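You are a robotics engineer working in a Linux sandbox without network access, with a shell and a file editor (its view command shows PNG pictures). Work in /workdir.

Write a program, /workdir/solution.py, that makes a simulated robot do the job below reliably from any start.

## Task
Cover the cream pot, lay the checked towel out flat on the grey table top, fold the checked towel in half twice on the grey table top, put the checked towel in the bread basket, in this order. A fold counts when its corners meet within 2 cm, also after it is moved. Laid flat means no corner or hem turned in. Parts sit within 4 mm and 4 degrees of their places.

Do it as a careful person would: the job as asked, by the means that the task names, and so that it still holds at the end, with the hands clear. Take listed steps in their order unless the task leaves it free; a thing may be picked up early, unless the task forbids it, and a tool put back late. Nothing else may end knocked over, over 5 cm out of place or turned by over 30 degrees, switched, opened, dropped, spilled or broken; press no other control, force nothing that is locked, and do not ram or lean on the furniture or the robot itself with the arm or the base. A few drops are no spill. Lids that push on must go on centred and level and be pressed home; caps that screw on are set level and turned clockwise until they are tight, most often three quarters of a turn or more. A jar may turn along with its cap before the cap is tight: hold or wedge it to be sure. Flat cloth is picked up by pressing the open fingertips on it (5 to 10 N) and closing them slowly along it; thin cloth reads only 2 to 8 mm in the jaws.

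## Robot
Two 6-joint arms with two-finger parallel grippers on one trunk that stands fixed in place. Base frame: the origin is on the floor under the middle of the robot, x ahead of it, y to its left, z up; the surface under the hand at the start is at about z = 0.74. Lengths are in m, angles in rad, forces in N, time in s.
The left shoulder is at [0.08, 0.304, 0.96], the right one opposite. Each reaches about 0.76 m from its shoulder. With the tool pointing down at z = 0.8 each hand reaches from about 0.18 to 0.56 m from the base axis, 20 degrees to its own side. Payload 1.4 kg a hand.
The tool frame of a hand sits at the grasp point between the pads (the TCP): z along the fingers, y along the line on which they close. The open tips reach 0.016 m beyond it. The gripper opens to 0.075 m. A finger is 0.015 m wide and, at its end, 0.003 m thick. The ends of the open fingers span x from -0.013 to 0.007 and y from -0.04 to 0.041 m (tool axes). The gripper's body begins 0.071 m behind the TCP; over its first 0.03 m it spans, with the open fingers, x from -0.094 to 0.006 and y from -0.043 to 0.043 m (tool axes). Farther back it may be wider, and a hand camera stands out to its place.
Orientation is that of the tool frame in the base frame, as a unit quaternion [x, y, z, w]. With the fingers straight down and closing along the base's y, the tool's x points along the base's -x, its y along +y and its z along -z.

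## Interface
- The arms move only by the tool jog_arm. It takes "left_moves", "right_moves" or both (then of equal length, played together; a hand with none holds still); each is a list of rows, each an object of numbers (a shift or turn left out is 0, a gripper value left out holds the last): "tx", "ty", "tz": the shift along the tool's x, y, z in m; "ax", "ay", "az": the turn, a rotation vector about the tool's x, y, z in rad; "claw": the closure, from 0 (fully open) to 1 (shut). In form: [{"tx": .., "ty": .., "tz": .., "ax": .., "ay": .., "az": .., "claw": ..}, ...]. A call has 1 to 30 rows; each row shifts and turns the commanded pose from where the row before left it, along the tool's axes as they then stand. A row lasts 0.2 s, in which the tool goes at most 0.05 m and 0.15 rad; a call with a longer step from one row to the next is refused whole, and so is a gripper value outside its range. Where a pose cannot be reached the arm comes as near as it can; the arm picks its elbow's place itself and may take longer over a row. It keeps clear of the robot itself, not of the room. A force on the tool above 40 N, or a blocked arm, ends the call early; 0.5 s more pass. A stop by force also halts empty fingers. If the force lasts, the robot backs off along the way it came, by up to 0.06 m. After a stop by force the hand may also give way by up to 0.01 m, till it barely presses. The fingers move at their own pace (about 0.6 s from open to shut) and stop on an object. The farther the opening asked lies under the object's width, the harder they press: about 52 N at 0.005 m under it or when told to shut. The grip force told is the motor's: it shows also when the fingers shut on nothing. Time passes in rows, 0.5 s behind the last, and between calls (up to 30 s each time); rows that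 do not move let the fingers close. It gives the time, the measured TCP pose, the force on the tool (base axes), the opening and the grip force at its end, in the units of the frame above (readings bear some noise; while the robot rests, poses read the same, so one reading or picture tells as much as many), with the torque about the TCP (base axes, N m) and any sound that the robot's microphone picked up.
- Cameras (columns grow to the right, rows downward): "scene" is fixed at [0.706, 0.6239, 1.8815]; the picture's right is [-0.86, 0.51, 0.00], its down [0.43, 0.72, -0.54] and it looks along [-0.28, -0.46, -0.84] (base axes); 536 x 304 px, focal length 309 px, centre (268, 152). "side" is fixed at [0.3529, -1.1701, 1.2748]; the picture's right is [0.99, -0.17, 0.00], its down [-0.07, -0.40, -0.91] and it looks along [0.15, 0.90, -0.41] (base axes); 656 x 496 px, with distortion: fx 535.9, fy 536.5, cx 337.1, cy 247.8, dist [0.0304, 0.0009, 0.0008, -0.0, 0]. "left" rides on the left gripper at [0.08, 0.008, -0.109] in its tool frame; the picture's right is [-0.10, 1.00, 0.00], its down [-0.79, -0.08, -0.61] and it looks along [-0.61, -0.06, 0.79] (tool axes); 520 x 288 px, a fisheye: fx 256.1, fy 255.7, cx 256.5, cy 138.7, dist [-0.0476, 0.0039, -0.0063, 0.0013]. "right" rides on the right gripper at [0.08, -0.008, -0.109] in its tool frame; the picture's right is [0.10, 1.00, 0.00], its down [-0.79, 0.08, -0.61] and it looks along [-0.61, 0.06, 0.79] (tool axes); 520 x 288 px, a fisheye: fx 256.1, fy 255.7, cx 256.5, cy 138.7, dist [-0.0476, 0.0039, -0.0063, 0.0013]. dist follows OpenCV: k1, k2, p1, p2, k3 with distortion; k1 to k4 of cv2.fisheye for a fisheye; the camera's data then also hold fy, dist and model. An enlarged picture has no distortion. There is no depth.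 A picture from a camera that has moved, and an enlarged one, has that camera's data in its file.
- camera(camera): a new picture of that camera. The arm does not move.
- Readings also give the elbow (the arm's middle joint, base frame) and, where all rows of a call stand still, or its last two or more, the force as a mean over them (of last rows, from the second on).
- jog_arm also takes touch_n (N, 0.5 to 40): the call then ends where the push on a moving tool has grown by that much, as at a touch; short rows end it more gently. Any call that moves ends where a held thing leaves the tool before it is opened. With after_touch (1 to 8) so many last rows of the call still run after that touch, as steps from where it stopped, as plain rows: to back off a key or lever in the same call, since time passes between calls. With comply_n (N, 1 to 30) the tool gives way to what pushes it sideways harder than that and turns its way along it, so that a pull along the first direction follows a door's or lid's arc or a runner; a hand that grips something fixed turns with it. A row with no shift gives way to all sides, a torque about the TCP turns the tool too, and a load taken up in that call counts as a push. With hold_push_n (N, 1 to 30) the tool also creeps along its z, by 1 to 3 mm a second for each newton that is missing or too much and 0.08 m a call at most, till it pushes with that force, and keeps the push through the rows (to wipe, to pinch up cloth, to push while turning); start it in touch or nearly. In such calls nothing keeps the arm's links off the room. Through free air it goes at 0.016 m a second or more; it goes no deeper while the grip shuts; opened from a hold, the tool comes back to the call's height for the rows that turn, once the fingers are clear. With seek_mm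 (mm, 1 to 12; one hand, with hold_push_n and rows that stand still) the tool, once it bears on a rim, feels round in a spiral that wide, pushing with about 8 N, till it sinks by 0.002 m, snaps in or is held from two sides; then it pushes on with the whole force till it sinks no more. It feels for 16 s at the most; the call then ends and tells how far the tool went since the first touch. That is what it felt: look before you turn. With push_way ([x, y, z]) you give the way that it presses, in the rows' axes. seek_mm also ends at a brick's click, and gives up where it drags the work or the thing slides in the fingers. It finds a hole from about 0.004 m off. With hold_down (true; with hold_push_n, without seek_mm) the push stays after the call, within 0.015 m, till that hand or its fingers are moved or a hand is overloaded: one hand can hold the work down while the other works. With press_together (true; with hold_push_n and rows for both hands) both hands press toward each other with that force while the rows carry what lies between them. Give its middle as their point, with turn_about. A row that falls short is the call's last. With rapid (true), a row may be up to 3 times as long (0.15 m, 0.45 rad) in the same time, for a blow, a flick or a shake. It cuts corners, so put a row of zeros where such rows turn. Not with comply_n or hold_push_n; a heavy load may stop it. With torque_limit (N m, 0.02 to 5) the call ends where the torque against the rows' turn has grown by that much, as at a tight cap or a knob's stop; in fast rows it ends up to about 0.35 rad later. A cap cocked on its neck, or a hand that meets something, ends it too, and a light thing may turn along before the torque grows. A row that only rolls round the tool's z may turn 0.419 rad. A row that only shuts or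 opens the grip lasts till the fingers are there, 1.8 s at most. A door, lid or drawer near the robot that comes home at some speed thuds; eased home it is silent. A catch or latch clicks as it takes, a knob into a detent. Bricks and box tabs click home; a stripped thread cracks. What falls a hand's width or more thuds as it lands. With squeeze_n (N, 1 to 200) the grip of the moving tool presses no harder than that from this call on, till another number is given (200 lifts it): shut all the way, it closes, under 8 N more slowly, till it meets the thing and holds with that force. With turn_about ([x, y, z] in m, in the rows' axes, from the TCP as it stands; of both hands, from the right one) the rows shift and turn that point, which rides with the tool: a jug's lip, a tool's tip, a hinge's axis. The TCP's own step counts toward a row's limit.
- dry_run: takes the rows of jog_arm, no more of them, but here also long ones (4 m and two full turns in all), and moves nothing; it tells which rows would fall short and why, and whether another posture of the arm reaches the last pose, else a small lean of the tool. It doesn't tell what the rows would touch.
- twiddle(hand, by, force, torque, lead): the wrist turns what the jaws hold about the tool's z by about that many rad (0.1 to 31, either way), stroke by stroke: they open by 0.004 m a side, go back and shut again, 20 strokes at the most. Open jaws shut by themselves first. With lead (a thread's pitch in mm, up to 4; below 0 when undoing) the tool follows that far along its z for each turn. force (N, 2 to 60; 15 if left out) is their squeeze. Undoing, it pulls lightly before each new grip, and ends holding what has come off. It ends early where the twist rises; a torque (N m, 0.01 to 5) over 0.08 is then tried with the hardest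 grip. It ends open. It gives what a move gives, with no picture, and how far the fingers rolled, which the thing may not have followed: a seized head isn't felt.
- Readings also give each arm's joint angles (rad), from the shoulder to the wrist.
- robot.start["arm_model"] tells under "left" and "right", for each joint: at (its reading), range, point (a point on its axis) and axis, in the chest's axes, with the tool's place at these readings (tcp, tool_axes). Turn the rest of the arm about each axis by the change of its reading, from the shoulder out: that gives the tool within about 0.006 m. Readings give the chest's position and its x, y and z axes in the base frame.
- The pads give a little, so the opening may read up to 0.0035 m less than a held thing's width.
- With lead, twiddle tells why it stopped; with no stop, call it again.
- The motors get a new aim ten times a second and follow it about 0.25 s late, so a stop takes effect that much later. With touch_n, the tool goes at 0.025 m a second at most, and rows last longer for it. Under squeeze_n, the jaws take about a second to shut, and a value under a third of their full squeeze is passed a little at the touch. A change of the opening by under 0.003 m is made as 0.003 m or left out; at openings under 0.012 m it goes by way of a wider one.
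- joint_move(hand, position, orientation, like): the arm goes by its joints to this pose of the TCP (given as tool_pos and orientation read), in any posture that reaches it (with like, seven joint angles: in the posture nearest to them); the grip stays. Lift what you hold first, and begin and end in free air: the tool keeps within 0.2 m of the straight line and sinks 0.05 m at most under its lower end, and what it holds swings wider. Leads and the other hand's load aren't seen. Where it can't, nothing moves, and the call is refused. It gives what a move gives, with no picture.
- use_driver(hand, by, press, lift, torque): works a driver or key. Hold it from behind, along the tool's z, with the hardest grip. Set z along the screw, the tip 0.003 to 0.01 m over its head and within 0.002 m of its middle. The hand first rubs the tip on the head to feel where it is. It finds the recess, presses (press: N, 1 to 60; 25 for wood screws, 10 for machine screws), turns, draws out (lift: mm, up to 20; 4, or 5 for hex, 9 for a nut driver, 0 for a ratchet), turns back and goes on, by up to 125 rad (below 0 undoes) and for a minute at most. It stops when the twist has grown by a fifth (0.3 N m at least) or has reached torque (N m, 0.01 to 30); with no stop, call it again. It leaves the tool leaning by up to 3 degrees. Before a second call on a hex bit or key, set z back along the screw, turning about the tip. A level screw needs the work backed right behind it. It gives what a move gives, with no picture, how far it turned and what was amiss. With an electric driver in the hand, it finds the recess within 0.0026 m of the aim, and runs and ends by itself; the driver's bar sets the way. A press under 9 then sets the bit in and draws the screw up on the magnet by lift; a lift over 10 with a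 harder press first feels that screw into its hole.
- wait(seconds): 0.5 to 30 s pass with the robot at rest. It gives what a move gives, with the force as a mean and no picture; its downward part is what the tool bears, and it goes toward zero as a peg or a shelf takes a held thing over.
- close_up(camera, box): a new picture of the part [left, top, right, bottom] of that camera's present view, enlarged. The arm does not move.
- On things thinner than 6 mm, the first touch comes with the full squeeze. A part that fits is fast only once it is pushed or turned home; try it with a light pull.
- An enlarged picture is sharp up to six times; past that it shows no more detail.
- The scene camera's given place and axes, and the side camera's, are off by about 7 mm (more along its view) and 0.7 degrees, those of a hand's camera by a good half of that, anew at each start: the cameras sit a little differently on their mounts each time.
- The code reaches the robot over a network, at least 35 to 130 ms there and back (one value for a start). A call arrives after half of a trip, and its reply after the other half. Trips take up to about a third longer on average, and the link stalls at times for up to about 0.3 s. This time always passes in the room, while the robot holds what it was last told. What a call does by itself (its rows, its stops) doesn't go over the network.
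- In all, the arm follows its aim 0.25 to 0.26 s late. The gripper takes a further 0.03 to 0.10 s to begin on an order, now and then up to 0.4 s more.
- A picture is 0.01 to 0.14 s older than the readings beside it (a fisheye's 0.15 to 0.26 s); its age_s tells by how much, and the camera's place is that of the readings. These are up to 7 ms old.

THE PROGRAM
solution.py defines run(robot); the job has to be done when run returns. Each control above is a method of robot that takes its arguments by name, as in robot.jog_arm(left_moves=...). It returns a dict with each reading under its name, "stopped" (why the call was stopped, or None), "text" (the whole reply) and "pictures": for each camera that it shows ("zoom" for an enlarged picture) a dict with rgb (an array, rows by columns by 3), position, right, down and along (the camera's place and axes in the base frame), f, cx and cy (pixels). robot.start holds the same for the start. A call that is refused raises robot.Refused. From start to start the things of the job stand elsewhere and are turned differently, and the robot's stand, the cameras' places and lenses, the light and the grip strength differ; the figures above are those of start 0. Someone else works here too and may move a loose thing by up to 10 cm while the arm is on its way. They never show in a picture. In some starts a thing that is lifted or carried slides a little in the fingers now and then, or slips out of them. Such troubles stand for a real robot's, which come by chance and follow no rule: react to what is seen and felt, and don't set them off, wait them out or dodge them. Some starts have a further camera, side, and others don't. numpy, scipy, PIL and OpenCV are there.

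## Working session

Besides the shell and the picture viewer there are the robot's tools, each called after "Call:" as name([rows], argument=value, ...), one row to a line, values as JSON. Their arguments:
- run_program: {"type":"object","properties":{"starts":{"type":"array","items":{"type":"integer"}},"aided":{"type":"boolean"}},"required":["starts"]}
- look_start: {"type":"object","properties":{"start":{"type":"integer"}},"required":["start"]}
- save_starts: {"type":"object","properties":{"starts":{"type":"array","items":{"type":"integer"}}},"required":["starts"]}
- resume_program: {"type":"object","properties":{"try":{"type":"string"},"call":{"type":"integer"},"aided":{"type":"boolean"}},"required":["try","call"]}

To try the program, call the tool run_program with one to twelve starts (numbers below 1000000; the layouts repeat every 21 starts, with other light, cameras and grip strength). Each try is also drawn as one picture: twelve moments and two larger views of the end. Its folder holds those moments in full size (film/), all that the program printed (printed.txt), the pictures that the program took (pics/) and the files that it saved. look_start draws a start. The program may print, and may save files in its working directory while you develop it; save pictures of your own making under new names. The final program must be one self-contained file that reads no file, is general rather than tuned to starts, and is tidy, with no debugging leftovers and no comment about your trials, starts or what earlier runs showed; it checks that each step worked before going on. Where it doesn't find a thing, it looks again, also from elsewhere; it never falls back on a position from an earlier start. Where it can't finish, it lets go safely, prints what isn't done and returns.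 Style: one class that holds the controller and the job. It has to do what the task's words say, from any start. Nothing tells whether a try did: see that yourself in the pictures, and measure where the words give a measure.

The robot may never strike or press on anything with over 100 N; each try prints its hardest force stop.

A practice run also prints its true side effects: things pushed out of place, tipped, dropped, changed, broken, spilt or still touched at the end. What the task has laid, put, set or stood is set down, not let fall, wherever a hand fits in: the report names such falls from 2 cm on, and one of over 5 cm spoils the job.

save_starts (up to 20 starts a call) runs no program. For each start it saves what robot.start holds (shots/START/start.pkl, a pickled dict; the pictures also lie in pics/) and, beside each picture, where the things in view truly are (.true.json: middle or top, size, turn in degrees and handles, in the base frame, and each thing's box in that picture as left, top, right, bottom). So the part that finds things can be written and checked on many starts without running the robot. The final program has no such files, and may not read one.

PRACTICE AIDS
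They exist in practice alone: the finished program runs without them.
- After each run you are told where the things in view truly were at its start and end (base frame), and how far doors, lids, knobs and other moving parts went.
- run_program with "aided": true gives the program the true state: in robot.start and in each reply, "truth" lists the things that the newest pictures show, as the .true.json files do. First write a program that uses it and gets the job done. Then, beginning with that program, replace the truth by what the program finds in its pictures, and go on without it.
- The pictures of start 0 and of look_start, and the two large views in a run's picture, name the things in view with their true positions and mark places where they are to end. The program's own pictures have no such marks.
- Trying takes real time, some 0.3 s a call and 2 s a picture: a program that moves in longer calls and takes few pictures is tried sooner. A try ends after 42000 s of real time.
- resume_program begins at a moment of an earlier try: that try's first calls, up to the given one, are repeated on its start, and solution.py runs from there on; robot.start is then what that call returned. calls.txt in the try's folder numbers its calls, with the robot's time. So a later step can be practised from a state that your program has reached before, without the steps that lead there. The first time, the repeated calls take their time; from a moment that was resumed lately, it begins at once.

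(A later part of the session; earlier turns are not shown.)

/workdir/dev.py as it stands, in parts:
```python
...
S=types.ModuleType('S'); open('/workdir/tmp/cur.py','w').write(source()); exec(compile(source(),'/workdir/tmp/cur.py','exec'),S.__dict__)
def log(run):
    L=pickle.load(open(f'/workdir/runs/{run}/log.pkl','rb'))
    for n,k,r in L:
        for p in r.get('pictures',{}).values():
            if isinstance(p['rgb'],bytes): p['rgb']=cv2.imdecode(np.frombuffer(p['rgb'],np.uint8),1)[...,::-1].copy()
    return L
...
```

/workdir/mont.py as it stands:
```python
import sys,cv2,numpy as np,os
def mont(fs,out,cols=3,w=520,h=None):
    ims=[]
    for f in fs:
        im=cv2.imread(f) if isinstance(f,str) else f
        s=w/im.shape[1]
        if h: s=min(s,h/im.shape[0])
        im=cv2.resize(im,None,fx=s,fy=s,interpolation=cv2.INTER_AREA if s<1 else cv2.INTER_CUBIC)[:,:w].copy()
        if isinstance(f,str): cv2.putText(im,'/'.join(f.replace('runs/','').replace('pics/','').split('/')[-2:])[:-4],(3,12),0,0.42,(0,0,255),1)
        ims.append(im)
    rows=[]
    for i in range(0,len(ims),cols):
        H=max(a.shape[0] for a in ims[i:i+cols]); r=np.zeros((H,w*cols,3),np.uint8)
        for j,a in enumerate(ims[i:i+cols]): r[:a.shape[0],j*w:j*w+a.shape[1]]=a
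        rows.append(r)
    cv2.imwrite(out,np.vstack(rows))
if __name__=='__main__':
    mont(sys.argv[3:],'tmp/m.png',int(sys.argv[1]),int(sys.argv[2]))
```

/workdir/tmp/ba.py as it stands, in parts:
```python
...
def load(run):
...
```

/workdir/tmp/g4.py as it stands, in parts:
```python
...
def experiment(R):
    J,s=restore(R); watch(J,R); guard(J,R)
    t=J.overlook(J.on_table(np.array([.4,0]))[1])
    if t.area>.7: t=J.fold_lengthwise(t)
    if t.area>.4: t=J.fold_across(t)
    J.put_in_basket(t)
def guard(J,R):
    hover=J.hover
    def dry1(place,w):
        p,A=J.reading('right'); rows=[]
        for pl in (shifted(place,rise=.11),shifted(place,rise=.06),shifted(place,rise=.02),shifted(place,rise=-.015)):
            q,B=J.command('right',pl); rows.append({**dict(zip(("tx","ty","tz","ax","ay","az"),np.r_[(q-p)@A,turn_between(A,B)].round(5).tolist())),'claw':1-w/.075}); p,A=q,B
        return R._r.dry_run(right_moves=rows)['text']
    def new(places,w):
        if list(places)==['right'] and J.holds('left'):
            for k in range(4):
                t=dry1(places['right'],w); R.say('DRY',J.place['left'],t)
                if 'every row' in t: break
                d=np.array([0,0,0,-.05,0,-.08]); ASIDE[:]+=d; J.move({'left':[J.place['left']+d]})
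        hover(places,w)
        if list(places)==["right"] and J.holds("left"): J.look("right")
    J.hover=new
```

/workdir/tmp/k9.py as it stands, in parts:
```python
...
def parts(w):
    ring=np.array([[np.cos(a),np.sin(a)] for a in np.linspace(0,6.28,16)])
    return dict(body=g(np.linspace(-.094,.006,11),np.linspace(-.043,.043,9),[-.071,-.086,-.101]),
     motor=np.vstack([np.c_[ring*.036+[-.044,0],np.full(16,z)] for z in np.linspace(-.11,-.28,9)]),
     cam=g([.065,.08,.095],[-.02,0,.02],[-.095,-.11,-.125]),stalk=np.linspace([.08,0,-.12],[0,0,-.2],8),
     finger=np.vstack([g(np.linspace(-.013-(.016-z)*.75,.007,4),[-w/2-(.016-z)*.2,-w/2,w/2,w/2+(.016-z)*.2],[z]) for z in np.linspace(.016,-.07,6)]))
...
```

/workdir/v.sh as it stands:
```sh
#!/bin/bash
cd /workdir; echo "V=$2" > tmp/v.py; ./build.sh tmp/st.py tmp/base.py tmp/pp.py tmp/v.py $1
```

```bash
cd /workdir && cat src/40_towel.py
```

```text
    # ------------------------------------------------------------------ handling cloth

    def grasp_place(self, hand, point, along, leeway=1.2):
        """The place on the table whose jaws close most nearly across a direction, with little lean; None if out of reach."""
        outward = bearing(point - SHOULDER[hand][:2])
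        choices = []
        for offset, flip, lean in itertools.product(np.arange(-12, 13) * 0.1, (0, np.pi), np.arange(-12, 19) * 0.05):
            roll = wrap(bearing(along) + flip + offset - outward)
            cost = 2 * abs(offset) + 0.7 * abs(lean) + 0.1 * abs(roll) + max(abs(roll) - 1.6, 0)
            if abs(offset) <= leeway and abs(roll) < JOINT_HIGH[5] + 0.3:
                choices.append((cost, outward + roll, lean))
        for _, heading, lean in sorted(choices):
            clear = outside(self.board, BOARD_HALF, point + np.outer([-0.028, 0.028], across(way(heading)))).min() > 0.006
            if clear and all(self.orientation(hand, place_at(point, height, heading, lean), 0) is not None for height in (-0.035, 0.04)):
                return place_at(point, 0, heading, lean)
        return None

    def hover(self, places, width):
        """Bring the open hands over their places on the table."""
        if any(place is None for place in places.values()):
            raise RuntimeError("the towel lies out of reach")
        self.move({hand: [self.raised(hand), shifted(place, rise=0.11), shifted(place, rise=0.02)] for hand, place in places.items()},
                  claw=1 - width / FULL_OPENING)

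    def press(self, places, within=0.0025, tries=2):
        """Set the fingertips down on the table from just over their places."""
        self.settle(places, within, tries)
        # The soft arm slides outward as it presses, so it aims a little toward its shoulder.
        self.nudge({hand: np.r_[0.005 * unit(SHOULDER[hand][:2] - place[:2]), -0.03] for hand, place in places.items()})

    def bear(self, paths, claw=None):
        """Follow poses while the fingertips press on the table with a steady force."""
        down = np.mean([-UP @ path[0][1] for path in paths.values()], 0)
        self.follow(paths, claw, hold_push_n=8, push_way=unit(down).tolist())

    def unevenness(self, hand):
        """Which fingertip bears the load, from -1 to 1 along the line on which they close."""
        force, torque = (np.array(self.state[hand + key]) @ self.reading(hand)[1] for key in ("_force", "_ft_torque"))
        return np.clip((torque[0] + FINGERTIP[2] * force[1]) / min(force[2], -3) / (self.opening(hand) / 2 + 0.002), -1, 1)

    def level(self, hands):
        """Roll the pressing hands till both fingertips bear."""
        rolls = dict.fromkeys(hands, 0.0)
        for _ in range(4):
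            paths = {}
            for hand, roll in rolls.items():
                position, axes = self.aimed[hand]
                rolled = axes @ turn([roll, 0, 0])
                paths[hand] = [(position + (axes - rolled) @ FINGERTIP, rolled)] * 2
            self.bear(paths)
            rolls = {hand: -0.016 * self.unevenness(hand) for hand in hands}
            if max(map(abs, rolls.values())) < 0.007:
                return

    def gather(self, places, width, rise):
        """Shut the pressing fingertips and lift them. Tells whether they caught cloth."""
        closure = 1 - width / FULL_OPENING
        try:
            self.bear({hand: [self.aimed[hand]] * 3 for hand in places}, [closure, closure, 1])
            self.move({hand: [shifted(place, rise=rise)] for hand, place in places.items()}, pace=0.02)
        except RuntimeError:
            return False
        self.note("pinched", {hand: round(self.opening(hand), 4) for hand in places})
        return all(map(self.holds, places))

    def pinch(self, hand, place, width=FULL_OPENING):
        self.hover({hand: place}, width)
        self.press({hand: place})
        return self.gather({hand: place}, width, 0.05)

    def holds(self, hand):
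        return 0.0011 < self.opening(hand) < 0.025

    def check_hold(self, hands):
        if not all(map(self.holds, hands)):
            raise RuntimeError("the towel has slipped from the jaws")

    def can_take(self, hand, corner):
        return self.grasp_place(hand, corner.tip + INSET * corner.inward, corner.inward, 0.9) is not None

    def corner_place(self, hand, corner, least=INSET):
        """The place for pinching a corner as near its tip as can be, and the opening for it."""
        for inset in least + np.arange(4) * 0.005:
            place = self.grasp_place(hand, corner.tip + inset * corner.inward, corner.inward)
            if place is not None:
                return place, min(2 * inset + 0.01, FULL_OPENING)
        raise RuntimeError("the towel lies out of reach")

    def take_corner(self, hand, corner, least=INSET):
        """Look at a corner from close by and pinch it. Returns the corner as it looked."""
        for inset in least + np.array([0, 0.003, 0.009]):
            self.move({hand: [self.raised(hand), shifted(self.corner_place(hand, corner, inset)[0], rise=0.13)]}, claw=0, rest=2)
            corner = self.same_corner(self.towel_in([self.look(hand, WIDE_BOX)]), corner)
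            self.note("corner", hand, corner.tip, round(corner.likeness, 2))
            if self.pinch(hand, *self.corner_place(hand, corner, inset)):
                self.backward[hand] = corner.inward @ way(self.place[hand][3]) < 0
                return corner
        raise RuntimeError("the jaws do not catch the corner")

    def take_hem(self, hem):
        """Pinch both corners of a hem, the first giving slack for the second."""
        first = max(HANDS, key=lambda hand: norm(hem.corners[hand].tip - SHOULDER[hand][:2]))
        second = OTHER[first]
        self.take_corner(first, hem.corners[first])
        self.move({first: [shifted(self.place[first], 0.025 * unit(hem.corners[second].tip - hem.corners[first].tip), -0.02)]})
        self.take_corner(second, hem.corners[second])
        self.check_hold(HANDS)

    def let_go(self, hands, gap=0.045):
        """Open the jaws and draw the fingers back off the cloth."""
        self.settle(hands, 0.004, 1)
        self.note("setting", *hands)
        self.grip(hands, gap)
        backs = {hand: -0.045 * self.orientation(hand, self.place[hand])[:, 2] for hand in hands}
        self.move({hand: [shifted(self.place[hand], back[:2], back[2] + rise) for rise in (0, 0.06)] for hand, back in backs.items()}, pace=0.025)

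    def give_up_hold(self, hand):
        """Open the jaws and take the hand away, first from the trunk if it is near."""
        self.grip([hand], FULL_OPENING)
        if self.place[hand][0] < 0.24:
            self.nudge({hand: np.array([0.03, 0, 0.01])})
        self.park(hand)

    def set_down(self, hand):
        """Lower what a hand trails onto the free part of the table and leave it there."""
        aside = np.clip(self.on_table(self.place[hand])[1], self.basket_edge + 0.15, TABLE_HALF[1] - 0.08)
        self.move({hand: [self.station(hand, self.lane, aside, 0.03)]})
        self.let_go([hand], 0.06)
        self.park(hand)

    def recover(self):
        """After a setback: set down on the table what the hands hold, and take them clear."""
        holder = next((hand for hand in HANDS if self.holds(hand) and self.place[hand][2] > TABLE_Z + 0.08), None)
        for hand in HANDS:
            if hand != holder:
                self.give_up_hold(hand)
        if holder:
            self.trail_out(holder, CORNER_HANG)
            self.set_down(holder)

    # ------------------------------------------------------------------ laying the towel out flat

    def span_places(self, ahead, centre, height, apart, trailing=0.0):
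        """Places of both hands with the towel between them; its corners point inward, or by an angle toward the robot."""
        places = {}
        for hand in HANDS:
            place = self.station(hand, ahead, centre + apart / 2 * SIDE[hand], height, SIDE[hand] * (np.pi * self.backward[hand] - np.pi / 2 - trailing))
            # The wrists reach high up only with the fingers leaning forward.
            place[4:] = np.interp(height, [0.1, 0.39], [0, 0.55]) * way(self.table_turn - place[3])
            places[hand] = place
        return places

    def stretch(self, most=0.6):
        """Hang the towel between the hands and draw them apart till it is taut, or so far at most. Returns how far apart they are."""
        def distance():
            return norm(self.fingertips("left") - self.fingertips("right"))

        centre = min(self.centre, self.on_table(np.array([0.4, 0.1]))[1])
        apart = np.clip(distance() - 0.02, 0.3, most - 0.04)
        ends = self.span_places(-0.13, centre, 0.38, apart)
        middle = (self.place["left"][:2] + self.place["right"][:2] + ends["left"][:2] + ends["right"][:2]) / 4
        line = unit(unit(self.place["left"][:2] - self.place["right"][:2]) + across(way(self.table_turn)))
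        self.move({hand: [place_at(middle + apart / 2 * SIDE[hand] * line, 0.24, (self.place[hand][3] + ends[hand][3]) / 2), ends[hand]]
                   for hand in HANDS}, pace=0.04)
        with contextlib.suppress(RuntimeError):
            self.move({hand: [place] for hand, place in self.span_places(-0.13, centre, 0.38, most).items()}, pace=0.012, touch_n=9)
        self.check_hold(HANDS)
        self.note("stretched", round(distance(), 3))
        return distance()

    def lay(self, apart, course, yaws=(0, 0)):
        """Swing the towel, hanging between both hands, through (ahead, height) pairs, one to a row; yaws are for the hands low and high."""
        centre = min(self.centre, TABLE_HALF[1] - 0.035 - apart / 2)
        steps = [self.span_places(ahead, centre, height, apart - 0.01, np.interp(height, [0.04, 0.15], yaws)) for ahead, height in course]
        self.move({hand: [steps[0][hand]] for hand in HANDS}, pace=0.03, rest=5)
        self.check_hold(HANDS)
        self.note("hanging")
        self.move({hand: [step[hand] for step in steps[1:]] for hand in HANDS}, pace=0.148, rest=1, rapid=True)
        self.check_hold(HANDS)

    def lay_toward(self, apart):
        """Draw the hanging towel toward the robot, so that its lower hem stays behind and lies free."""
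        self.lay(apart, [(self.board_edge - 0.013, 0.335), (-0.09, 0.29), (-0.19, 0.2), (-0.25, 0.11), (-0.25, 0.03)])

    def lay_away(self, apart, hang=HEM_HANG, yaws=(0.75, 0.6)):
        """Swing the hanging towel toward the robot and, while it trails, lay it out up to the board."""
        end = self.board_edge - 0.036
        back = max(end - 0.232, self.abreast(0.225))
        swing = [(0.24, hang + 0.08), (0.14, hang + 0.08), (0, hang + 0.08), (0.02, hang + 0.055), (0.06, hang - 0.03), (0.11, 0.55 * hang), (0.165, 0.3 * hang)]
        self.lay(apart, [(back + ahead, height) for ahead, height in swing] + [(end - 0.04, 0.045), (end - 0.018, 0.036), (end, 0.03)], yaws)

    def trail_out(self, hand, hang):
        """Lift the towel, which hangs by so much from one hand, and trail it out along the table to that hand's side."""
        side, limit = SIDE[hand], TABLE_HALF[1] - 0.04
        tail = np.clip(self.on_table(np.array([0.4, -0.18 * side]))[1], self.basket_edge + 0.08, limit - 0.05)
        head = min(tail + 0.48 * side, limit)
        height = np.sqrt(max((hang - 0.04)**2 - (head - tail)**2, 0.08**2))
        self.move({hand: [np.r_[self.place[hand][:2], max(self.place[hand][2], TABLE_Z + 0.3), self.place[hand][3:]],
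                          self.station(hand, self.lane, tail + 0.1 * side, hang + 0.03), self.station(hand, self.lane, tail, hang + 0.03),
                          self.station(hand, self.lane, tail + 0.08 * side, hang - 0.025), self.station(hand, self.lane, head, height)]})
        return head

    def draw_out(self, hand, hang):
        """Trail the towel out with one hand and find its tail with the other."""
        other = OTHER[hand]
        head = self.trail_out(hand, hang)
        self.check_hold([hand])
        self.move({other: [self.station(other, self.lane - 0.08, head - 0.44 * SIDE[hand], 0.3, 0)]}, claw=0, rest=2)
        towel = self.towel_in([self.look(other, WIDE_BOX)])
        self.note("shot", "tail")
        return self.outermost(towel, towel.points, SIDE[other] * across(way(self.table_turn)))

    def take_heap(self, hand, towel):
        """Pinch the towel somewhere near its middle."""
        for aside in (0.05, -0.05, 0):
            towel = self.towel_in([self.view_down(hand, towel.points.mean(0))])
            depth = ndimage.distance_transform_edt(towel.mask)[towel.mask] * CELL
            points = towel.points[depth > min(0.045, 0.8 * depth.max())]
            point = points[norm(points - towel.points.mean(0) - [0, aside]).argmin()]
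            if self.pinch(hand, self.grasp_place(hand, point, point - SHOULDER[hand][:2])):
                return
        raise RuntimeError("the jaws do not catch the towel")

    def take_any_corner(self, towel, doubt):
        """Take a corner that shows, or else draw the towel out till one does. Returns the hand that has it."""
        def nearer(point):
            return "left" if point[1] > -0.02 else "right"

        corners = [corner for corner in towel.corners if corner.likeness > 0.3 + doubt and self.can_take(nearer(corner.tip), corner)]
        corner = max(corners, key=lambda corner: corner.likeness, default=None)
        hand = nearer(corner.tip if corner else towel.points.mean(0) + [0, 0.1])
        self.park(OTHER[hand])
        if corner is None:
            self.take_heap(hand, towel)
            corner = self.draw_out(hand, HEAP_HANG)
            self.set_down(hand)
            hand = OTHER[hand]
        self.take_corner(hand, corner)
        return hand

    def take_apex(self, hand, apart):
        """Lay down the stretched towel and move one hand on to the corner that trails on its side."""
        side, held = SIDE[hand], OTHER[hand]
        self.lay_away(apart, np.interp(apart, [HEM_SPAN, DIAGONAL_SPAN], [HEM_HANG - 0.03, DIAGONAL_HANG]), (0, 0))
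        self.let_go([hand])
        over = self.station(hand, max(-0.24, self.abreast(0.28)), self.on_table(self.place[held])[1] + 0.5 * side, 0.28, -1.2 * side)
        self.move({hand: [self.raised(hand), over]}, claw=0, rest=2)
        towel = self.towel_in([self.look(hand, WIDE_BOX)])
        self.note("shot", "apex")
        beyond = towel.points[norm(towel.points - self.place[held][:2]) > 0.34]
        if not len(beyond):
            raise RuntimeError("the towel's corner is not in view")
        return self.take_corner(hand, self.same_corner(towel, self.outermost(towel, beyond, -way(self.table_turn - 0.35 * side))))

    def open_up(self, held):
        """From a corner in one hand, change holds till a long hem is stretched between both. Returns how far apart they are."""
        apart = 0.0
        for _ in range(5):
            hand = OTHER[held]
            if apart < LEAST_SPAN:
                self.give_up_hold(hand)
                self.take_corner(hand, self.draw_out(held, CORNER_HANG))
                apart = self.stretch()
            likeness, apart = self.take_apex(hand, apart).likeness, self.stretch()
            if LEAST_SPAN < apart < HEM_SPAN:
                return apart
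            # A tail is often tucked under, so the hand that surely has a corner keeps it.
            held, apart = (hand, apart) if likeness > 0.4 else (held, 0.0)
        raise RuntimeError("the towel does not open")

    def long_hems(self, towel):
        """Pairs of corners between which a long hem lies on top, the likeliest first."""
        hems = []
        for pair in itertools.combinations(towel.corners, 2):
            left, right = sorted(pair, key=lambda corner: -self.on_table(corner.tip)[1])
            length, along = norm(left.tip - right.tip), unit(left.tip - right.tip)
            inward = across(along) * np.sign(across(along) @ (left.inward + right.inward))
            strip = np.linspace(left.tip - 0.04 * along, right.tip + 0.04 * along, 30) + 0.025 * inward
            aligned = (on_map(towel.weave * towel.mask, strip) * np.exp(-4j * bearing(along))).real.mean()
            score = aligned - 4 * abs(length - TOWEL_LONG) + 0.15 * (left.likeness + right.likeness)
            if score > 0.3 and -0.11 < length - TOWEL_LONG < 0.03 and self.can_take("left", left) and self.can_take("right", right):
                hems.append(SimpleNamespace(score=score, corners={"left": left, "right": right}, far=inward @ way(self.table_turn) < 0,
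                                            clean=min(left.likeness, right.likeness) > 0.3 and length > TOWEL_LONG - 0.03))
        return sorted(hems, key=lambda hem: -hem.score)

    def side_corners(self, towel, sign):
        """The towel's two far corners or, with sign -1, its two near ones, each under the hand on its side."""
        ahead = way(self.table_turn)
        return {hand: self.outermost(towel, towel.points, sign * ahead + SIDE[hand] * across(ahead)) for hand in HANDS}

    def is_flat(self, towel):
        """Whether the towel shows its whole size and its hems their whole length."""
        far, near = self.side_corners(towel, 1), self.side_corners(towel, -1)
        ring = np.array([corner.tip for corner in (far["left"], far["right"], near["right"], near["left"])])
        short = [TOWEL_LONG, TOWEL_SHORT] * 2 - norm(ring - np.roll(ring, -1, 0))
        self.note("flat?", round(towel.area, 3), short, self.rectangle_of(towel)[1], self.on_table(ring)[:, 0])
        return towel.area > 0.98 and abs(short).max() < 0.02

    def smooth(self, towel):
        """Drag the near ends of the towel's sides out with a fingertip each. Tells whether any lagged."""
        far, near = self.side_corners(towel, 1), self.side_corners(towel, -1)
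        hem, places, drags = far["left"].tip - far["right"].tip, {}, {}
        if towel.area < 0.8 or abs(norm(hem) - TOWEL_LONG) > 0.03 or not all(
                any(norm(corner.tip - end.tip) < 0.02 for corner in towel.corners) for end in near.values()):
            return False
        for hand, corner in near.items():
            back, inward = across(unit(hem)), -SIDE[hand] * unit(hem)
            home = far[hand].tip + (TOWEL_SHORT + 0.006) * back
            side = way(bearing(corner.inward) + SIDE[hand] * np.pi / 4)
            for up in np.arange(0.03, 0.11, 0.01) if 0.014 < norm(home - corner.tip) < 0.11 else ():
                start = corner.tip + up * side - 0.025 * SIDE[hand] * across(side)
                drag = home - up * back + 0.025 * inward - start
                drag += 0.006 * unit(drag)
                place = self.grasp_place(hand, start + drag, back)
                if place is not None and (abs(self.on_table(place)) < TABLE_HALF - 0.012).all():
                    places[hand], drags[hand] = shifted(place, -drag), np.r_[drag, 0]
                    break
        if places:
            self.note("smooth", {hand: (places[hand], drags[hand]) for hand in places})
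            self.hover(places, 0)
            self.press(places, 0.004, 1)
            self.bear({hand: [(self.aimed[hand][0] + share * drag, self.aimed[hand][1]) for share in np.r_[0, np.linspace(0, 1, 10), 1]]
                       for hand, drag in drags.items()})
            self.note("dragged", {hand: (self.fingertips(hand) - places[hand][:3], self.state[hand + "_force"]) for hand in places})
            for hand in places:
                self.take_stock(hand)
            self.lift(places, 0.06)
        return bool(places)

    def flatten(self):
        """Lay the towel toward the robot, which frees its far hem, and out again by that hem, till it lies flat."""
        swings, strokes, setbacks = 1, 0, 0
        for _ in range(30):
            towel = self.find_towel()
            self.note("laid")
            if self.is_flat(towel):
                return towel
            hems = self.long_hems(towel) if setbacks < 2 else []
            ready = [hem for hem in hems if hem.far and hem.clean and (swings == 0 or swings < 3 and towel.area > 0.85)]
            self.note("ROUND", round(towel.area, 2), [(round(hem.score, 2), hem.far, hem.clean) for hem in hems], [round(c.likeness, 2) for c in towel.corners])
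            try:
                strokes = (strokes + 1) * (strokes < 2 and self.smooth(towel))
                if strokes:
                    continue
                if hems:
                    self.take_hem((ready or hems)[0])
                    hand, apart = "right", self.stretch(HEM_SPAN)
                else:
                    hand, apart = self.take_any_corner(towel, 0.4 * setbacks), 0.0
                if apart < LEAST_SPAN:
                    ready, apart = [], self.open_up(hand)
                self.note("LAY", round(apart, 3), "away" if ready else "toward")
                (self.lay_away if ready else self.lay_toward)(apart)
                self.let_go(HANDS)
                # Hems on a towel that shows only half its size may be those of two layers.
                swings, setbacks = (swings + 1) * bool(ready), (setbacks + 1) * (bool(hems) and towel.area < 0.56)
            except SETBACKS as setback:
                self.note("TROUBLE", setback)
                setbacks += 1
                self.recover()
        raise RuntimeError("the towel does not lie flat")
```

```bash
cd /workdir && python3 - <<'E'
s=open('tmp/g4.py').read()
s=s.replace("; guard(J,R)","")
s=s[:s.index("def guard")]
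open('tmp/g4.py','w').write(s)
E
cat tmp/k7.py; cat tmp/k9.py; ./v.sh tmp/g4.py "dict()"
```

```text
import sys,traceback,time; sys.path.insert(0,'.'); sys.path.insert(0,'tmp')
from k4 import *
from k9 import parts
from scipy.spatial.distance import cdist
body=np.vstack([v[::2] for v in parts(.04).values()])
for s in map(int,sys.argv[1:]) if sys.argv[1:] else [k for k in range(21) if k!=3]:
    J=fake(s); bad=[]; info=[]
    def rect(m,u,a,b):
        d=S.GRID-m; k=(abs(d@u)<a)&(abs(d@S.across(u))<b); return N(seen=k|True,blue=0,area=1,mask=k,points=S.GRID[k],weave=k*1j,corners=[],colours=np.zeros(3))
    def t(name,seen,f):
        J.towel_in=lambda v:seen; J.place={h:S.place_at([0.3,.3*S.SIDE[h]],.28,0) for h in S.HANDS}; J.aimed={h:J.command(h,J.place[h]) for h in S.HANDS}
        try: return f()
        except (RuntimeError,ValueError) as e:
            fr=[q.name for q in traceback.extract_tb(e.__traceback__)][2:]; bad.append(f'{name}/{"/".join(q for q in fr if q not in("move","<listcomp>","command"))}: {str(e)}')
    J.same_corner=lambda t,c:c
    J.reach_of=lambda t,p,d:((t.points-p)[abs((t.points-p)@S.across(d))<.02]@d).max(); J.level=lambda h:0; J.phase_of=lambda *a:np.exp(1.33j); J.mapped=lambda *a:(0,True); J.blueness=lambda v:0; J.checked=lambda t,*a:t; J.find_basket=lambda v:True
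    J.last=None; fo=J.follow; J.gap=9; J.marks={}
    def note(*a):
        if a[0] in('setting','pinched'): J.marks.setdefault(a[0],[]).append({h:(J.place[h].copy(),J.tilt_needed(h,J.place[h])) for h in (a[1:] if a[0]=='setting' else a[1])})
    J.note=note
    def follow(paths,claw=None,**k):
        for i in range(len(next(iter(paths.values())))):
            P=[(lambda p:p[0]+body@p[1].T)(paths[h][i] if h in paths else J.aimed[h]) for h in S.HANDS]; J.gap=min(J.gap,cdist(*P).min())
        fo(paths,claw,**k)
    J.follow=follow; u=S.way(J.table_turn)
    flat=rect(J.spot(-.173,J.centre),u,.165,.236); t('f1',flat,lambda:J.fold_lengthwise(flat))
    e=J.marks['setting'][0]; m=(e['left'][0]+e['right'][0])[:2]/2+.058*u
    if os.environ.get('M'): m=np.array(eval(os.environ['M']))
    strip=rect(m,u,.086,.24); J.gap=9; J.marks={}; t('f2',strip,lambda:J.fold_across(strip)); gap=J.gap
    info+=['strip',m.round(3),'pinch',[(h[0],p[0][[0,1,3,4]].round(2).tolist()) for d in J.marks.get('pinched',[]) for h,p in d.items()],'end tilt',[round(float(p[1]),2) for d in J.marks.get('setting',[]) for p in d.values()],'gap',round(gap,3)]
    pack=rect(m+.118*S.across(u),u,.086,.122); t('basket',pack,lambda:J.put_in_basket(pack))
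    print(s,J.table_middle.round(3),*info,*[b for b in bad if 'does not lie in the b' not in b],sorted(set(map(str,J.jumps)))[:3],flush=True)
import sys; sys.path.insert(0,'.'); sys.path.insert(0,'tmp')
from dev import *
from scipy.spatial.distance import cdist
g=lambda *a:np.array(np.meshgrid(*a)).reshape(3,-1).T
def parts(w):
    ring=np.array([[np.cos(a),np.sin(a)] for a in np.linspace(0,6.28,16)])
    return dict(body=g(np.linspace(-.094,.006,11),np.linspace(-.043,.043,9),[-.071,-.086,-.101]),
     motor=np.vstack([np.c_[ring*.036+[-.044,0],np.full(16,z)] for z in np.linspace(-.11,-.28,9)]),
     cam=g([.065,.08,.095],[-.02,0,.02],[-.095,-.11,-.125]),stalk=np.linspace([.08,0,-.12],[0,0,-.2],8),
     finger=np.vstack([g(np.linspace(-.013-(.016-z)*.75,.007,4),[-w/2-(.016-z)*.2,-w/2,w/2,w/2+(.016-z)*.2],[z]) for z in np.linspace(.016,-.07,6)]))
def cloud(pl,w):
    A=S.axes_at(pl); p=pl[:3]-A@S.FINGERTIP; return {k:p+v@A.T for k,v in parts(w).items()}
def gap(L,Rr,w=.06):
    a,b=cloud(L,.003),cloud(Rr,w); return min((round(cdist(a[i],b[j]).min()*1000),i,j) for i in a for j in b), round((min(v[:,2].min() for k,v in a.items() if k!='finger')-.74)*1000)
if __name__=='__main__':
  L=S.place_at([.464,-.01],.023,0,.15,-.8)
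  for h in (.095,.065,0): print('real',h,gap(L,S.place_at([.327,-.006],h,0,0)))
  for ca in (-.8,-1.0,-1.15):
    for yaw in (0,-.4,.4):
      for le in (0,.15):
        for ll in (.15,0):
          L=S.place_at([.464,-.012],.035,yaw,ll,ca)
          print(ca,yaw,'Rlean',le,'Llean',ll,[gap(L,S.place_at([.327,0],h,0,le)) for h in (.08,0)])
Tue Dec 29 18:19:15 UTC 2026
```

Call:
resume_program(try="034_start106", call=223, aided=true)

```text
start 106: the program ran to its end; ended at 375 s after 26 calls; force stops 0; side effects: br towel is still touched; picture: runs/039_start106/film.png
truly, at the start (base frame, m): sour cream lid middle [0.595, 0.196, 0.767], turned -108.0 degrees; checked towel middle [0.429, 0.197, 0.764], its own corners [[0.343, 0.136, 0.75], [0.361, 0.273, 0.742], [0.41, 0.223, 0.783], [0.452, 0.095, 0.771]], 20% lying open; grey table top top [0.585, -0.225, 0.74], turned -90.0 degrees; basket top [0.451, -0.518, 0.745], turned -104.0 degrees; sour cream pot middle [0.634, 0.08, 0.775], turned -90.0 degrees; serving board middle [0.635, 0.13, 0.744], turned -90.0 degrees
truly, at the end (base frame, m): sour cream lid middle [0.634, 0.078, 0.814], turned -118.0 degrees; checked towel middle [0.383, -0.029, 0.745], its own corners [[0.448, -0.27, 0.741], [0.458, 0.206, 0.741], [0.461, 0.208, 0.745], [0.439, -0.269, 0.742]], 49% lying open; grey table top top [0.585, -0.225, 0.74], turned -90.0 degrees; basket top [0.451, -0.518, 0.745], turned -104.0 degrees; bread basket middle [0.451, -0.518, 0.762], turned -104.0 degrees; sour cream pot middle [0.635, 0.08, 0.775], turned -90.0 degrees; serving board middle [0.635, 0.13, 0.744], turned -90.0 degrees
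'stopped'] or 'out of reach'})")
RuntimeError: a move fell short (out of reach)
```

```bash
cd /workdir && cat runs/039_start106/out.txt | cut -c1-400; cat tmp/yy.py; python3 - <<'E'
import pickle
L=pickle.load(open('runs/039_start106/log.pkl','rb'))
print(L[-1][2]['text'][:1500])
E
```

```text
[2 335s 4r] restored 034_start106
[14 352s 58r] corner right [ 0.304 -0.232] 0.38
[19 363s 153r] pinched {'right': 0.0036}
[19 363s 153r] goal right [ 0.304 -0.232] [ 0.323 -0.217] [0.304 0.24 ] [0.321 0.22 ]
[22 370s 225r] corner left [ 0.44 -0.26] 0.14
[26 374s 292r] !! left hand out of reach, approached as far as the arm can: row 3 (row 3: the arm would meet the other arm; short by 0.011 m and 0.0 rad)
Traceback (most recent call last):
  File "solution.py", line 1580, in run
    try: experiment(R)
         ~~~~~~~~~~^^^
  File "solution.py", line 1673, in experiment
    if t.area>.4: t=J.fold_across(t)
                    ~~~~~~~~~~~~~^^^
  File "solution.py", line 1421, in fold_across
    corner = self.take_corner(hand, self.outermost(towel, towel.points, outward - aside), 0.024)
  File "solution.py", line 1030, in take_corner
    if self.pinch(hand, *self.corner_place(hand, corner, inset)):
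       ~~~~~~~~~~^^^^^^^^^^^^^^^^^^^^^^^^^^^^^^^^^^^^^^^^^^^^^^^
  File "solution.py", line 1003, in pinch
    self.press({hand: place})
    ~~~~~~~~~~^^^^^^^^^^^^^^^
  File "solution.py", line 964, in press
    self.nudge({hand: np.r_[0.005 * unit(SHOULDER[hand][:2] - place[:2]), -0.03] for hand, place in places.items()})
    ~~~~~~~~~~^^^^^^^^^^^^^^^^^^^^^^^^^^^^^^^^^^^^^^^^^^^^^^^^^^^^^^^^^^^^^^^^^^^^^^^^^^^^^^^^^^^^^^^^^^^^^^^^^^^^^^
  File "solution.py", line 355, in nudge
    self.follow(paths, **options)
    ~~~~~~~~~~~^^^^^^^^^^^^^^^^^^
  File "solution.py", line 315, in follow
    raise RuntimeError(f"a move fell short ({self.state['stopped'] or 'out of reach'})")
RuntimeError: a move fell short (out of reach)
[26 374s 292r] end
"""yy.py RUN_START COLS [from [to]]: all fixed-camera zooms and plain hand pictures"""
import sys; sys.path.insert(0,'.')
from dev import *
ims=[]; cols=int(sys.argv[2]); lo,hi=(list(map(int,sys.argv[3:]))+[0,9999][len(sys.argv)-3:])
for run in sys.argv[1].split(','):
  for i,(n,k,r) in enumerate(log(run)):
    if lo<=i<=hi and (n=='close_up' and k['camera'] not in S.HANDS or n=='camera' and k['camera'] in S.HANDS):
        im=r['pictures']['zoom' if n=='close_up' else k['camera']]['rgb'][...,::-1].copy()
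        if n=='camera': im=im[:,70:450].copy()
        ims.append(label(im,str(i)))
mont(ims,'tmp/m.png',cols,1560//cols)
time_s: 374.5
left_tool_pos: [0.4317, -0.2534, 0.7782]
left_orientation: [0.457, 0.782, -0.161, 0.392]
left_force: [2.9, -1.9, 9.3]
left_ft_torque: [-0.03, 0.53, -0.1]
left_grip_width: 0.0579
left_grip_force: 0.1
left_joint angles: [1.0, 1.253, 0.0, 0.869, 0.147, 1.634, -0.086]
left_elbow: [0.206, 0.072, 1.0431]
left hand out of reach, approached as far as the arm can: row 3 (row 3: the arm would meet the other arm; short by 0.011 m and 0.0 rad)
right_tool_pos: [0.3276, -0.2329, 0.7756]
right_orientation: [-0.293, 0.844, 0.362, 0.266]
right_force: [0.4, -0.9, -1.9]
right_ft_torque: [-0.14, -0.08, -0.11]
right_grip_width: 0.0036
right_grip_force: 22.0
right_joint angles: [-0.182, 0.438, 0.0, 2.45, 0.096, 0.649, -0.773]
right_elbow: [0.1898, -0.3238, 1.1991]
left joints allow a turn about the tool's z of: [0.0, -2.094]
chest position: [-0.0002, 0.0001, 0.96]
chest axes: [[1.0, 0.0, 0.0002], [0.0, 1.0, -0.0001], [-0.0002, 0.0001, 1.0]]
```

```bash
cd /workdir && cat > tmp/k12.py <<'E'
import sys; sys.path.insert(0,'.'); sys.path.insert(0,'tmp')
from dev import *
from k9 import parts
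from scipy.spatial.distance import cdist
from scipy.spatial.transform import Rotation
L=log(sys.argv[1])
for i in range(int(sys.argv[2]),len(L)):
    r=L[i][2]
    if 'left_tool_pos' not in r: continue
    C={}
    for h in S.HANDS:
        A=Rotation.from_quat(r[h+'_orientation']).as_matrix(); p=np.array(r[h+'_tool_pos']); C[h]={k:p+v@A.T for k,v in parts(r[h+'_grip_width']).items()}
        w=p-A@S.WRIST_TO_TCP; C[h]['wrist']=w[None]; C[h]['fore']=np.linspace(w,r[h+'_elbow'],10)
    print(i,L[i][0],r['left_tool_pos'],sorted((round(cdist(C['left'][a],C['right'][b]).min()*1000),a,b) for a in C['left'] for b in C['right'])[:4])
E
python3 tmp/k12.py 039_start106 20; ls runs/039_start106/film; python3 tmp/yy.py 039_start106 4
```

```text
20 jog_arm [0.2969, 0.4264, 1.0351] [(625, 'finger', 'body'), (634, 'fore', 'fore'), (637, 'body', 'body'), (644, 'finger', 'finger')]
21 jog_arm [0.4477, -0.227, 0.9083] [(31, 'finger', 'body'), (47, 'finger', 'finger'), (52, 'body', 'body'), (65, 'finger', 'motor')]
23 jog_arm [0.433, -0.2556, 0.8291] [(2, 'finger', 'body'), (5, 'body', 'body'), (14, 'finger', 'finger'), (18, 'body', 'finger')]
24 jog_arm [0.4321, -0.2624, 0.8189] [(3, 'finger', 'body'), (5, 'body', 'body'), (13, 'finger', 'finger'), (17, 'body', 'finger')]
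25 jog_arm [0.43, -0.2483, 0.7794] [(2, 'body', 'body'), (2, 'finger', 'body'), (12, 'body', 'finger'), (12, 'finger', 'finger')]
26 jog_arm [0.4317, -0.2534, 0.7782] [(3, 'body', 'body'), (3, 'finger', 'body'), (9, 'body', 'finger'), (9, 'finger', 'finger')]
00_334s.png
01_334s.png
02_335s.png
03_335s.png
04_335s.png
05_354s.png
06_354s.png
07_373s.png
08_373s.png
09_373s.png
10_375s.png
11_375s.pngTraceback (most recent call last):
  File "/workdir/tmp/yy.py", line 11, in <module>
    mont(ims,'tmp/m.png',cols,1560//cols)
    ~~~~^^^^^^^^^^^^^^^^^^^^^^^^^^^^^^^^^
  File "/workdir/mont.py", line 16, in mont
    cv2.imwrite(out,np.vstack(rows))
                    ~~~~~~~~~^^^^^^
    return _nx.concatenate(arrs, 0, dtype=dtype, casting=casting)
           ~~~~~~~~~~~~~~~^^^^^^^^^^^^^^^^^^^^^^^^^^^^^^^^^^^^^^^
ValueError: need at least one array to concatenate
```

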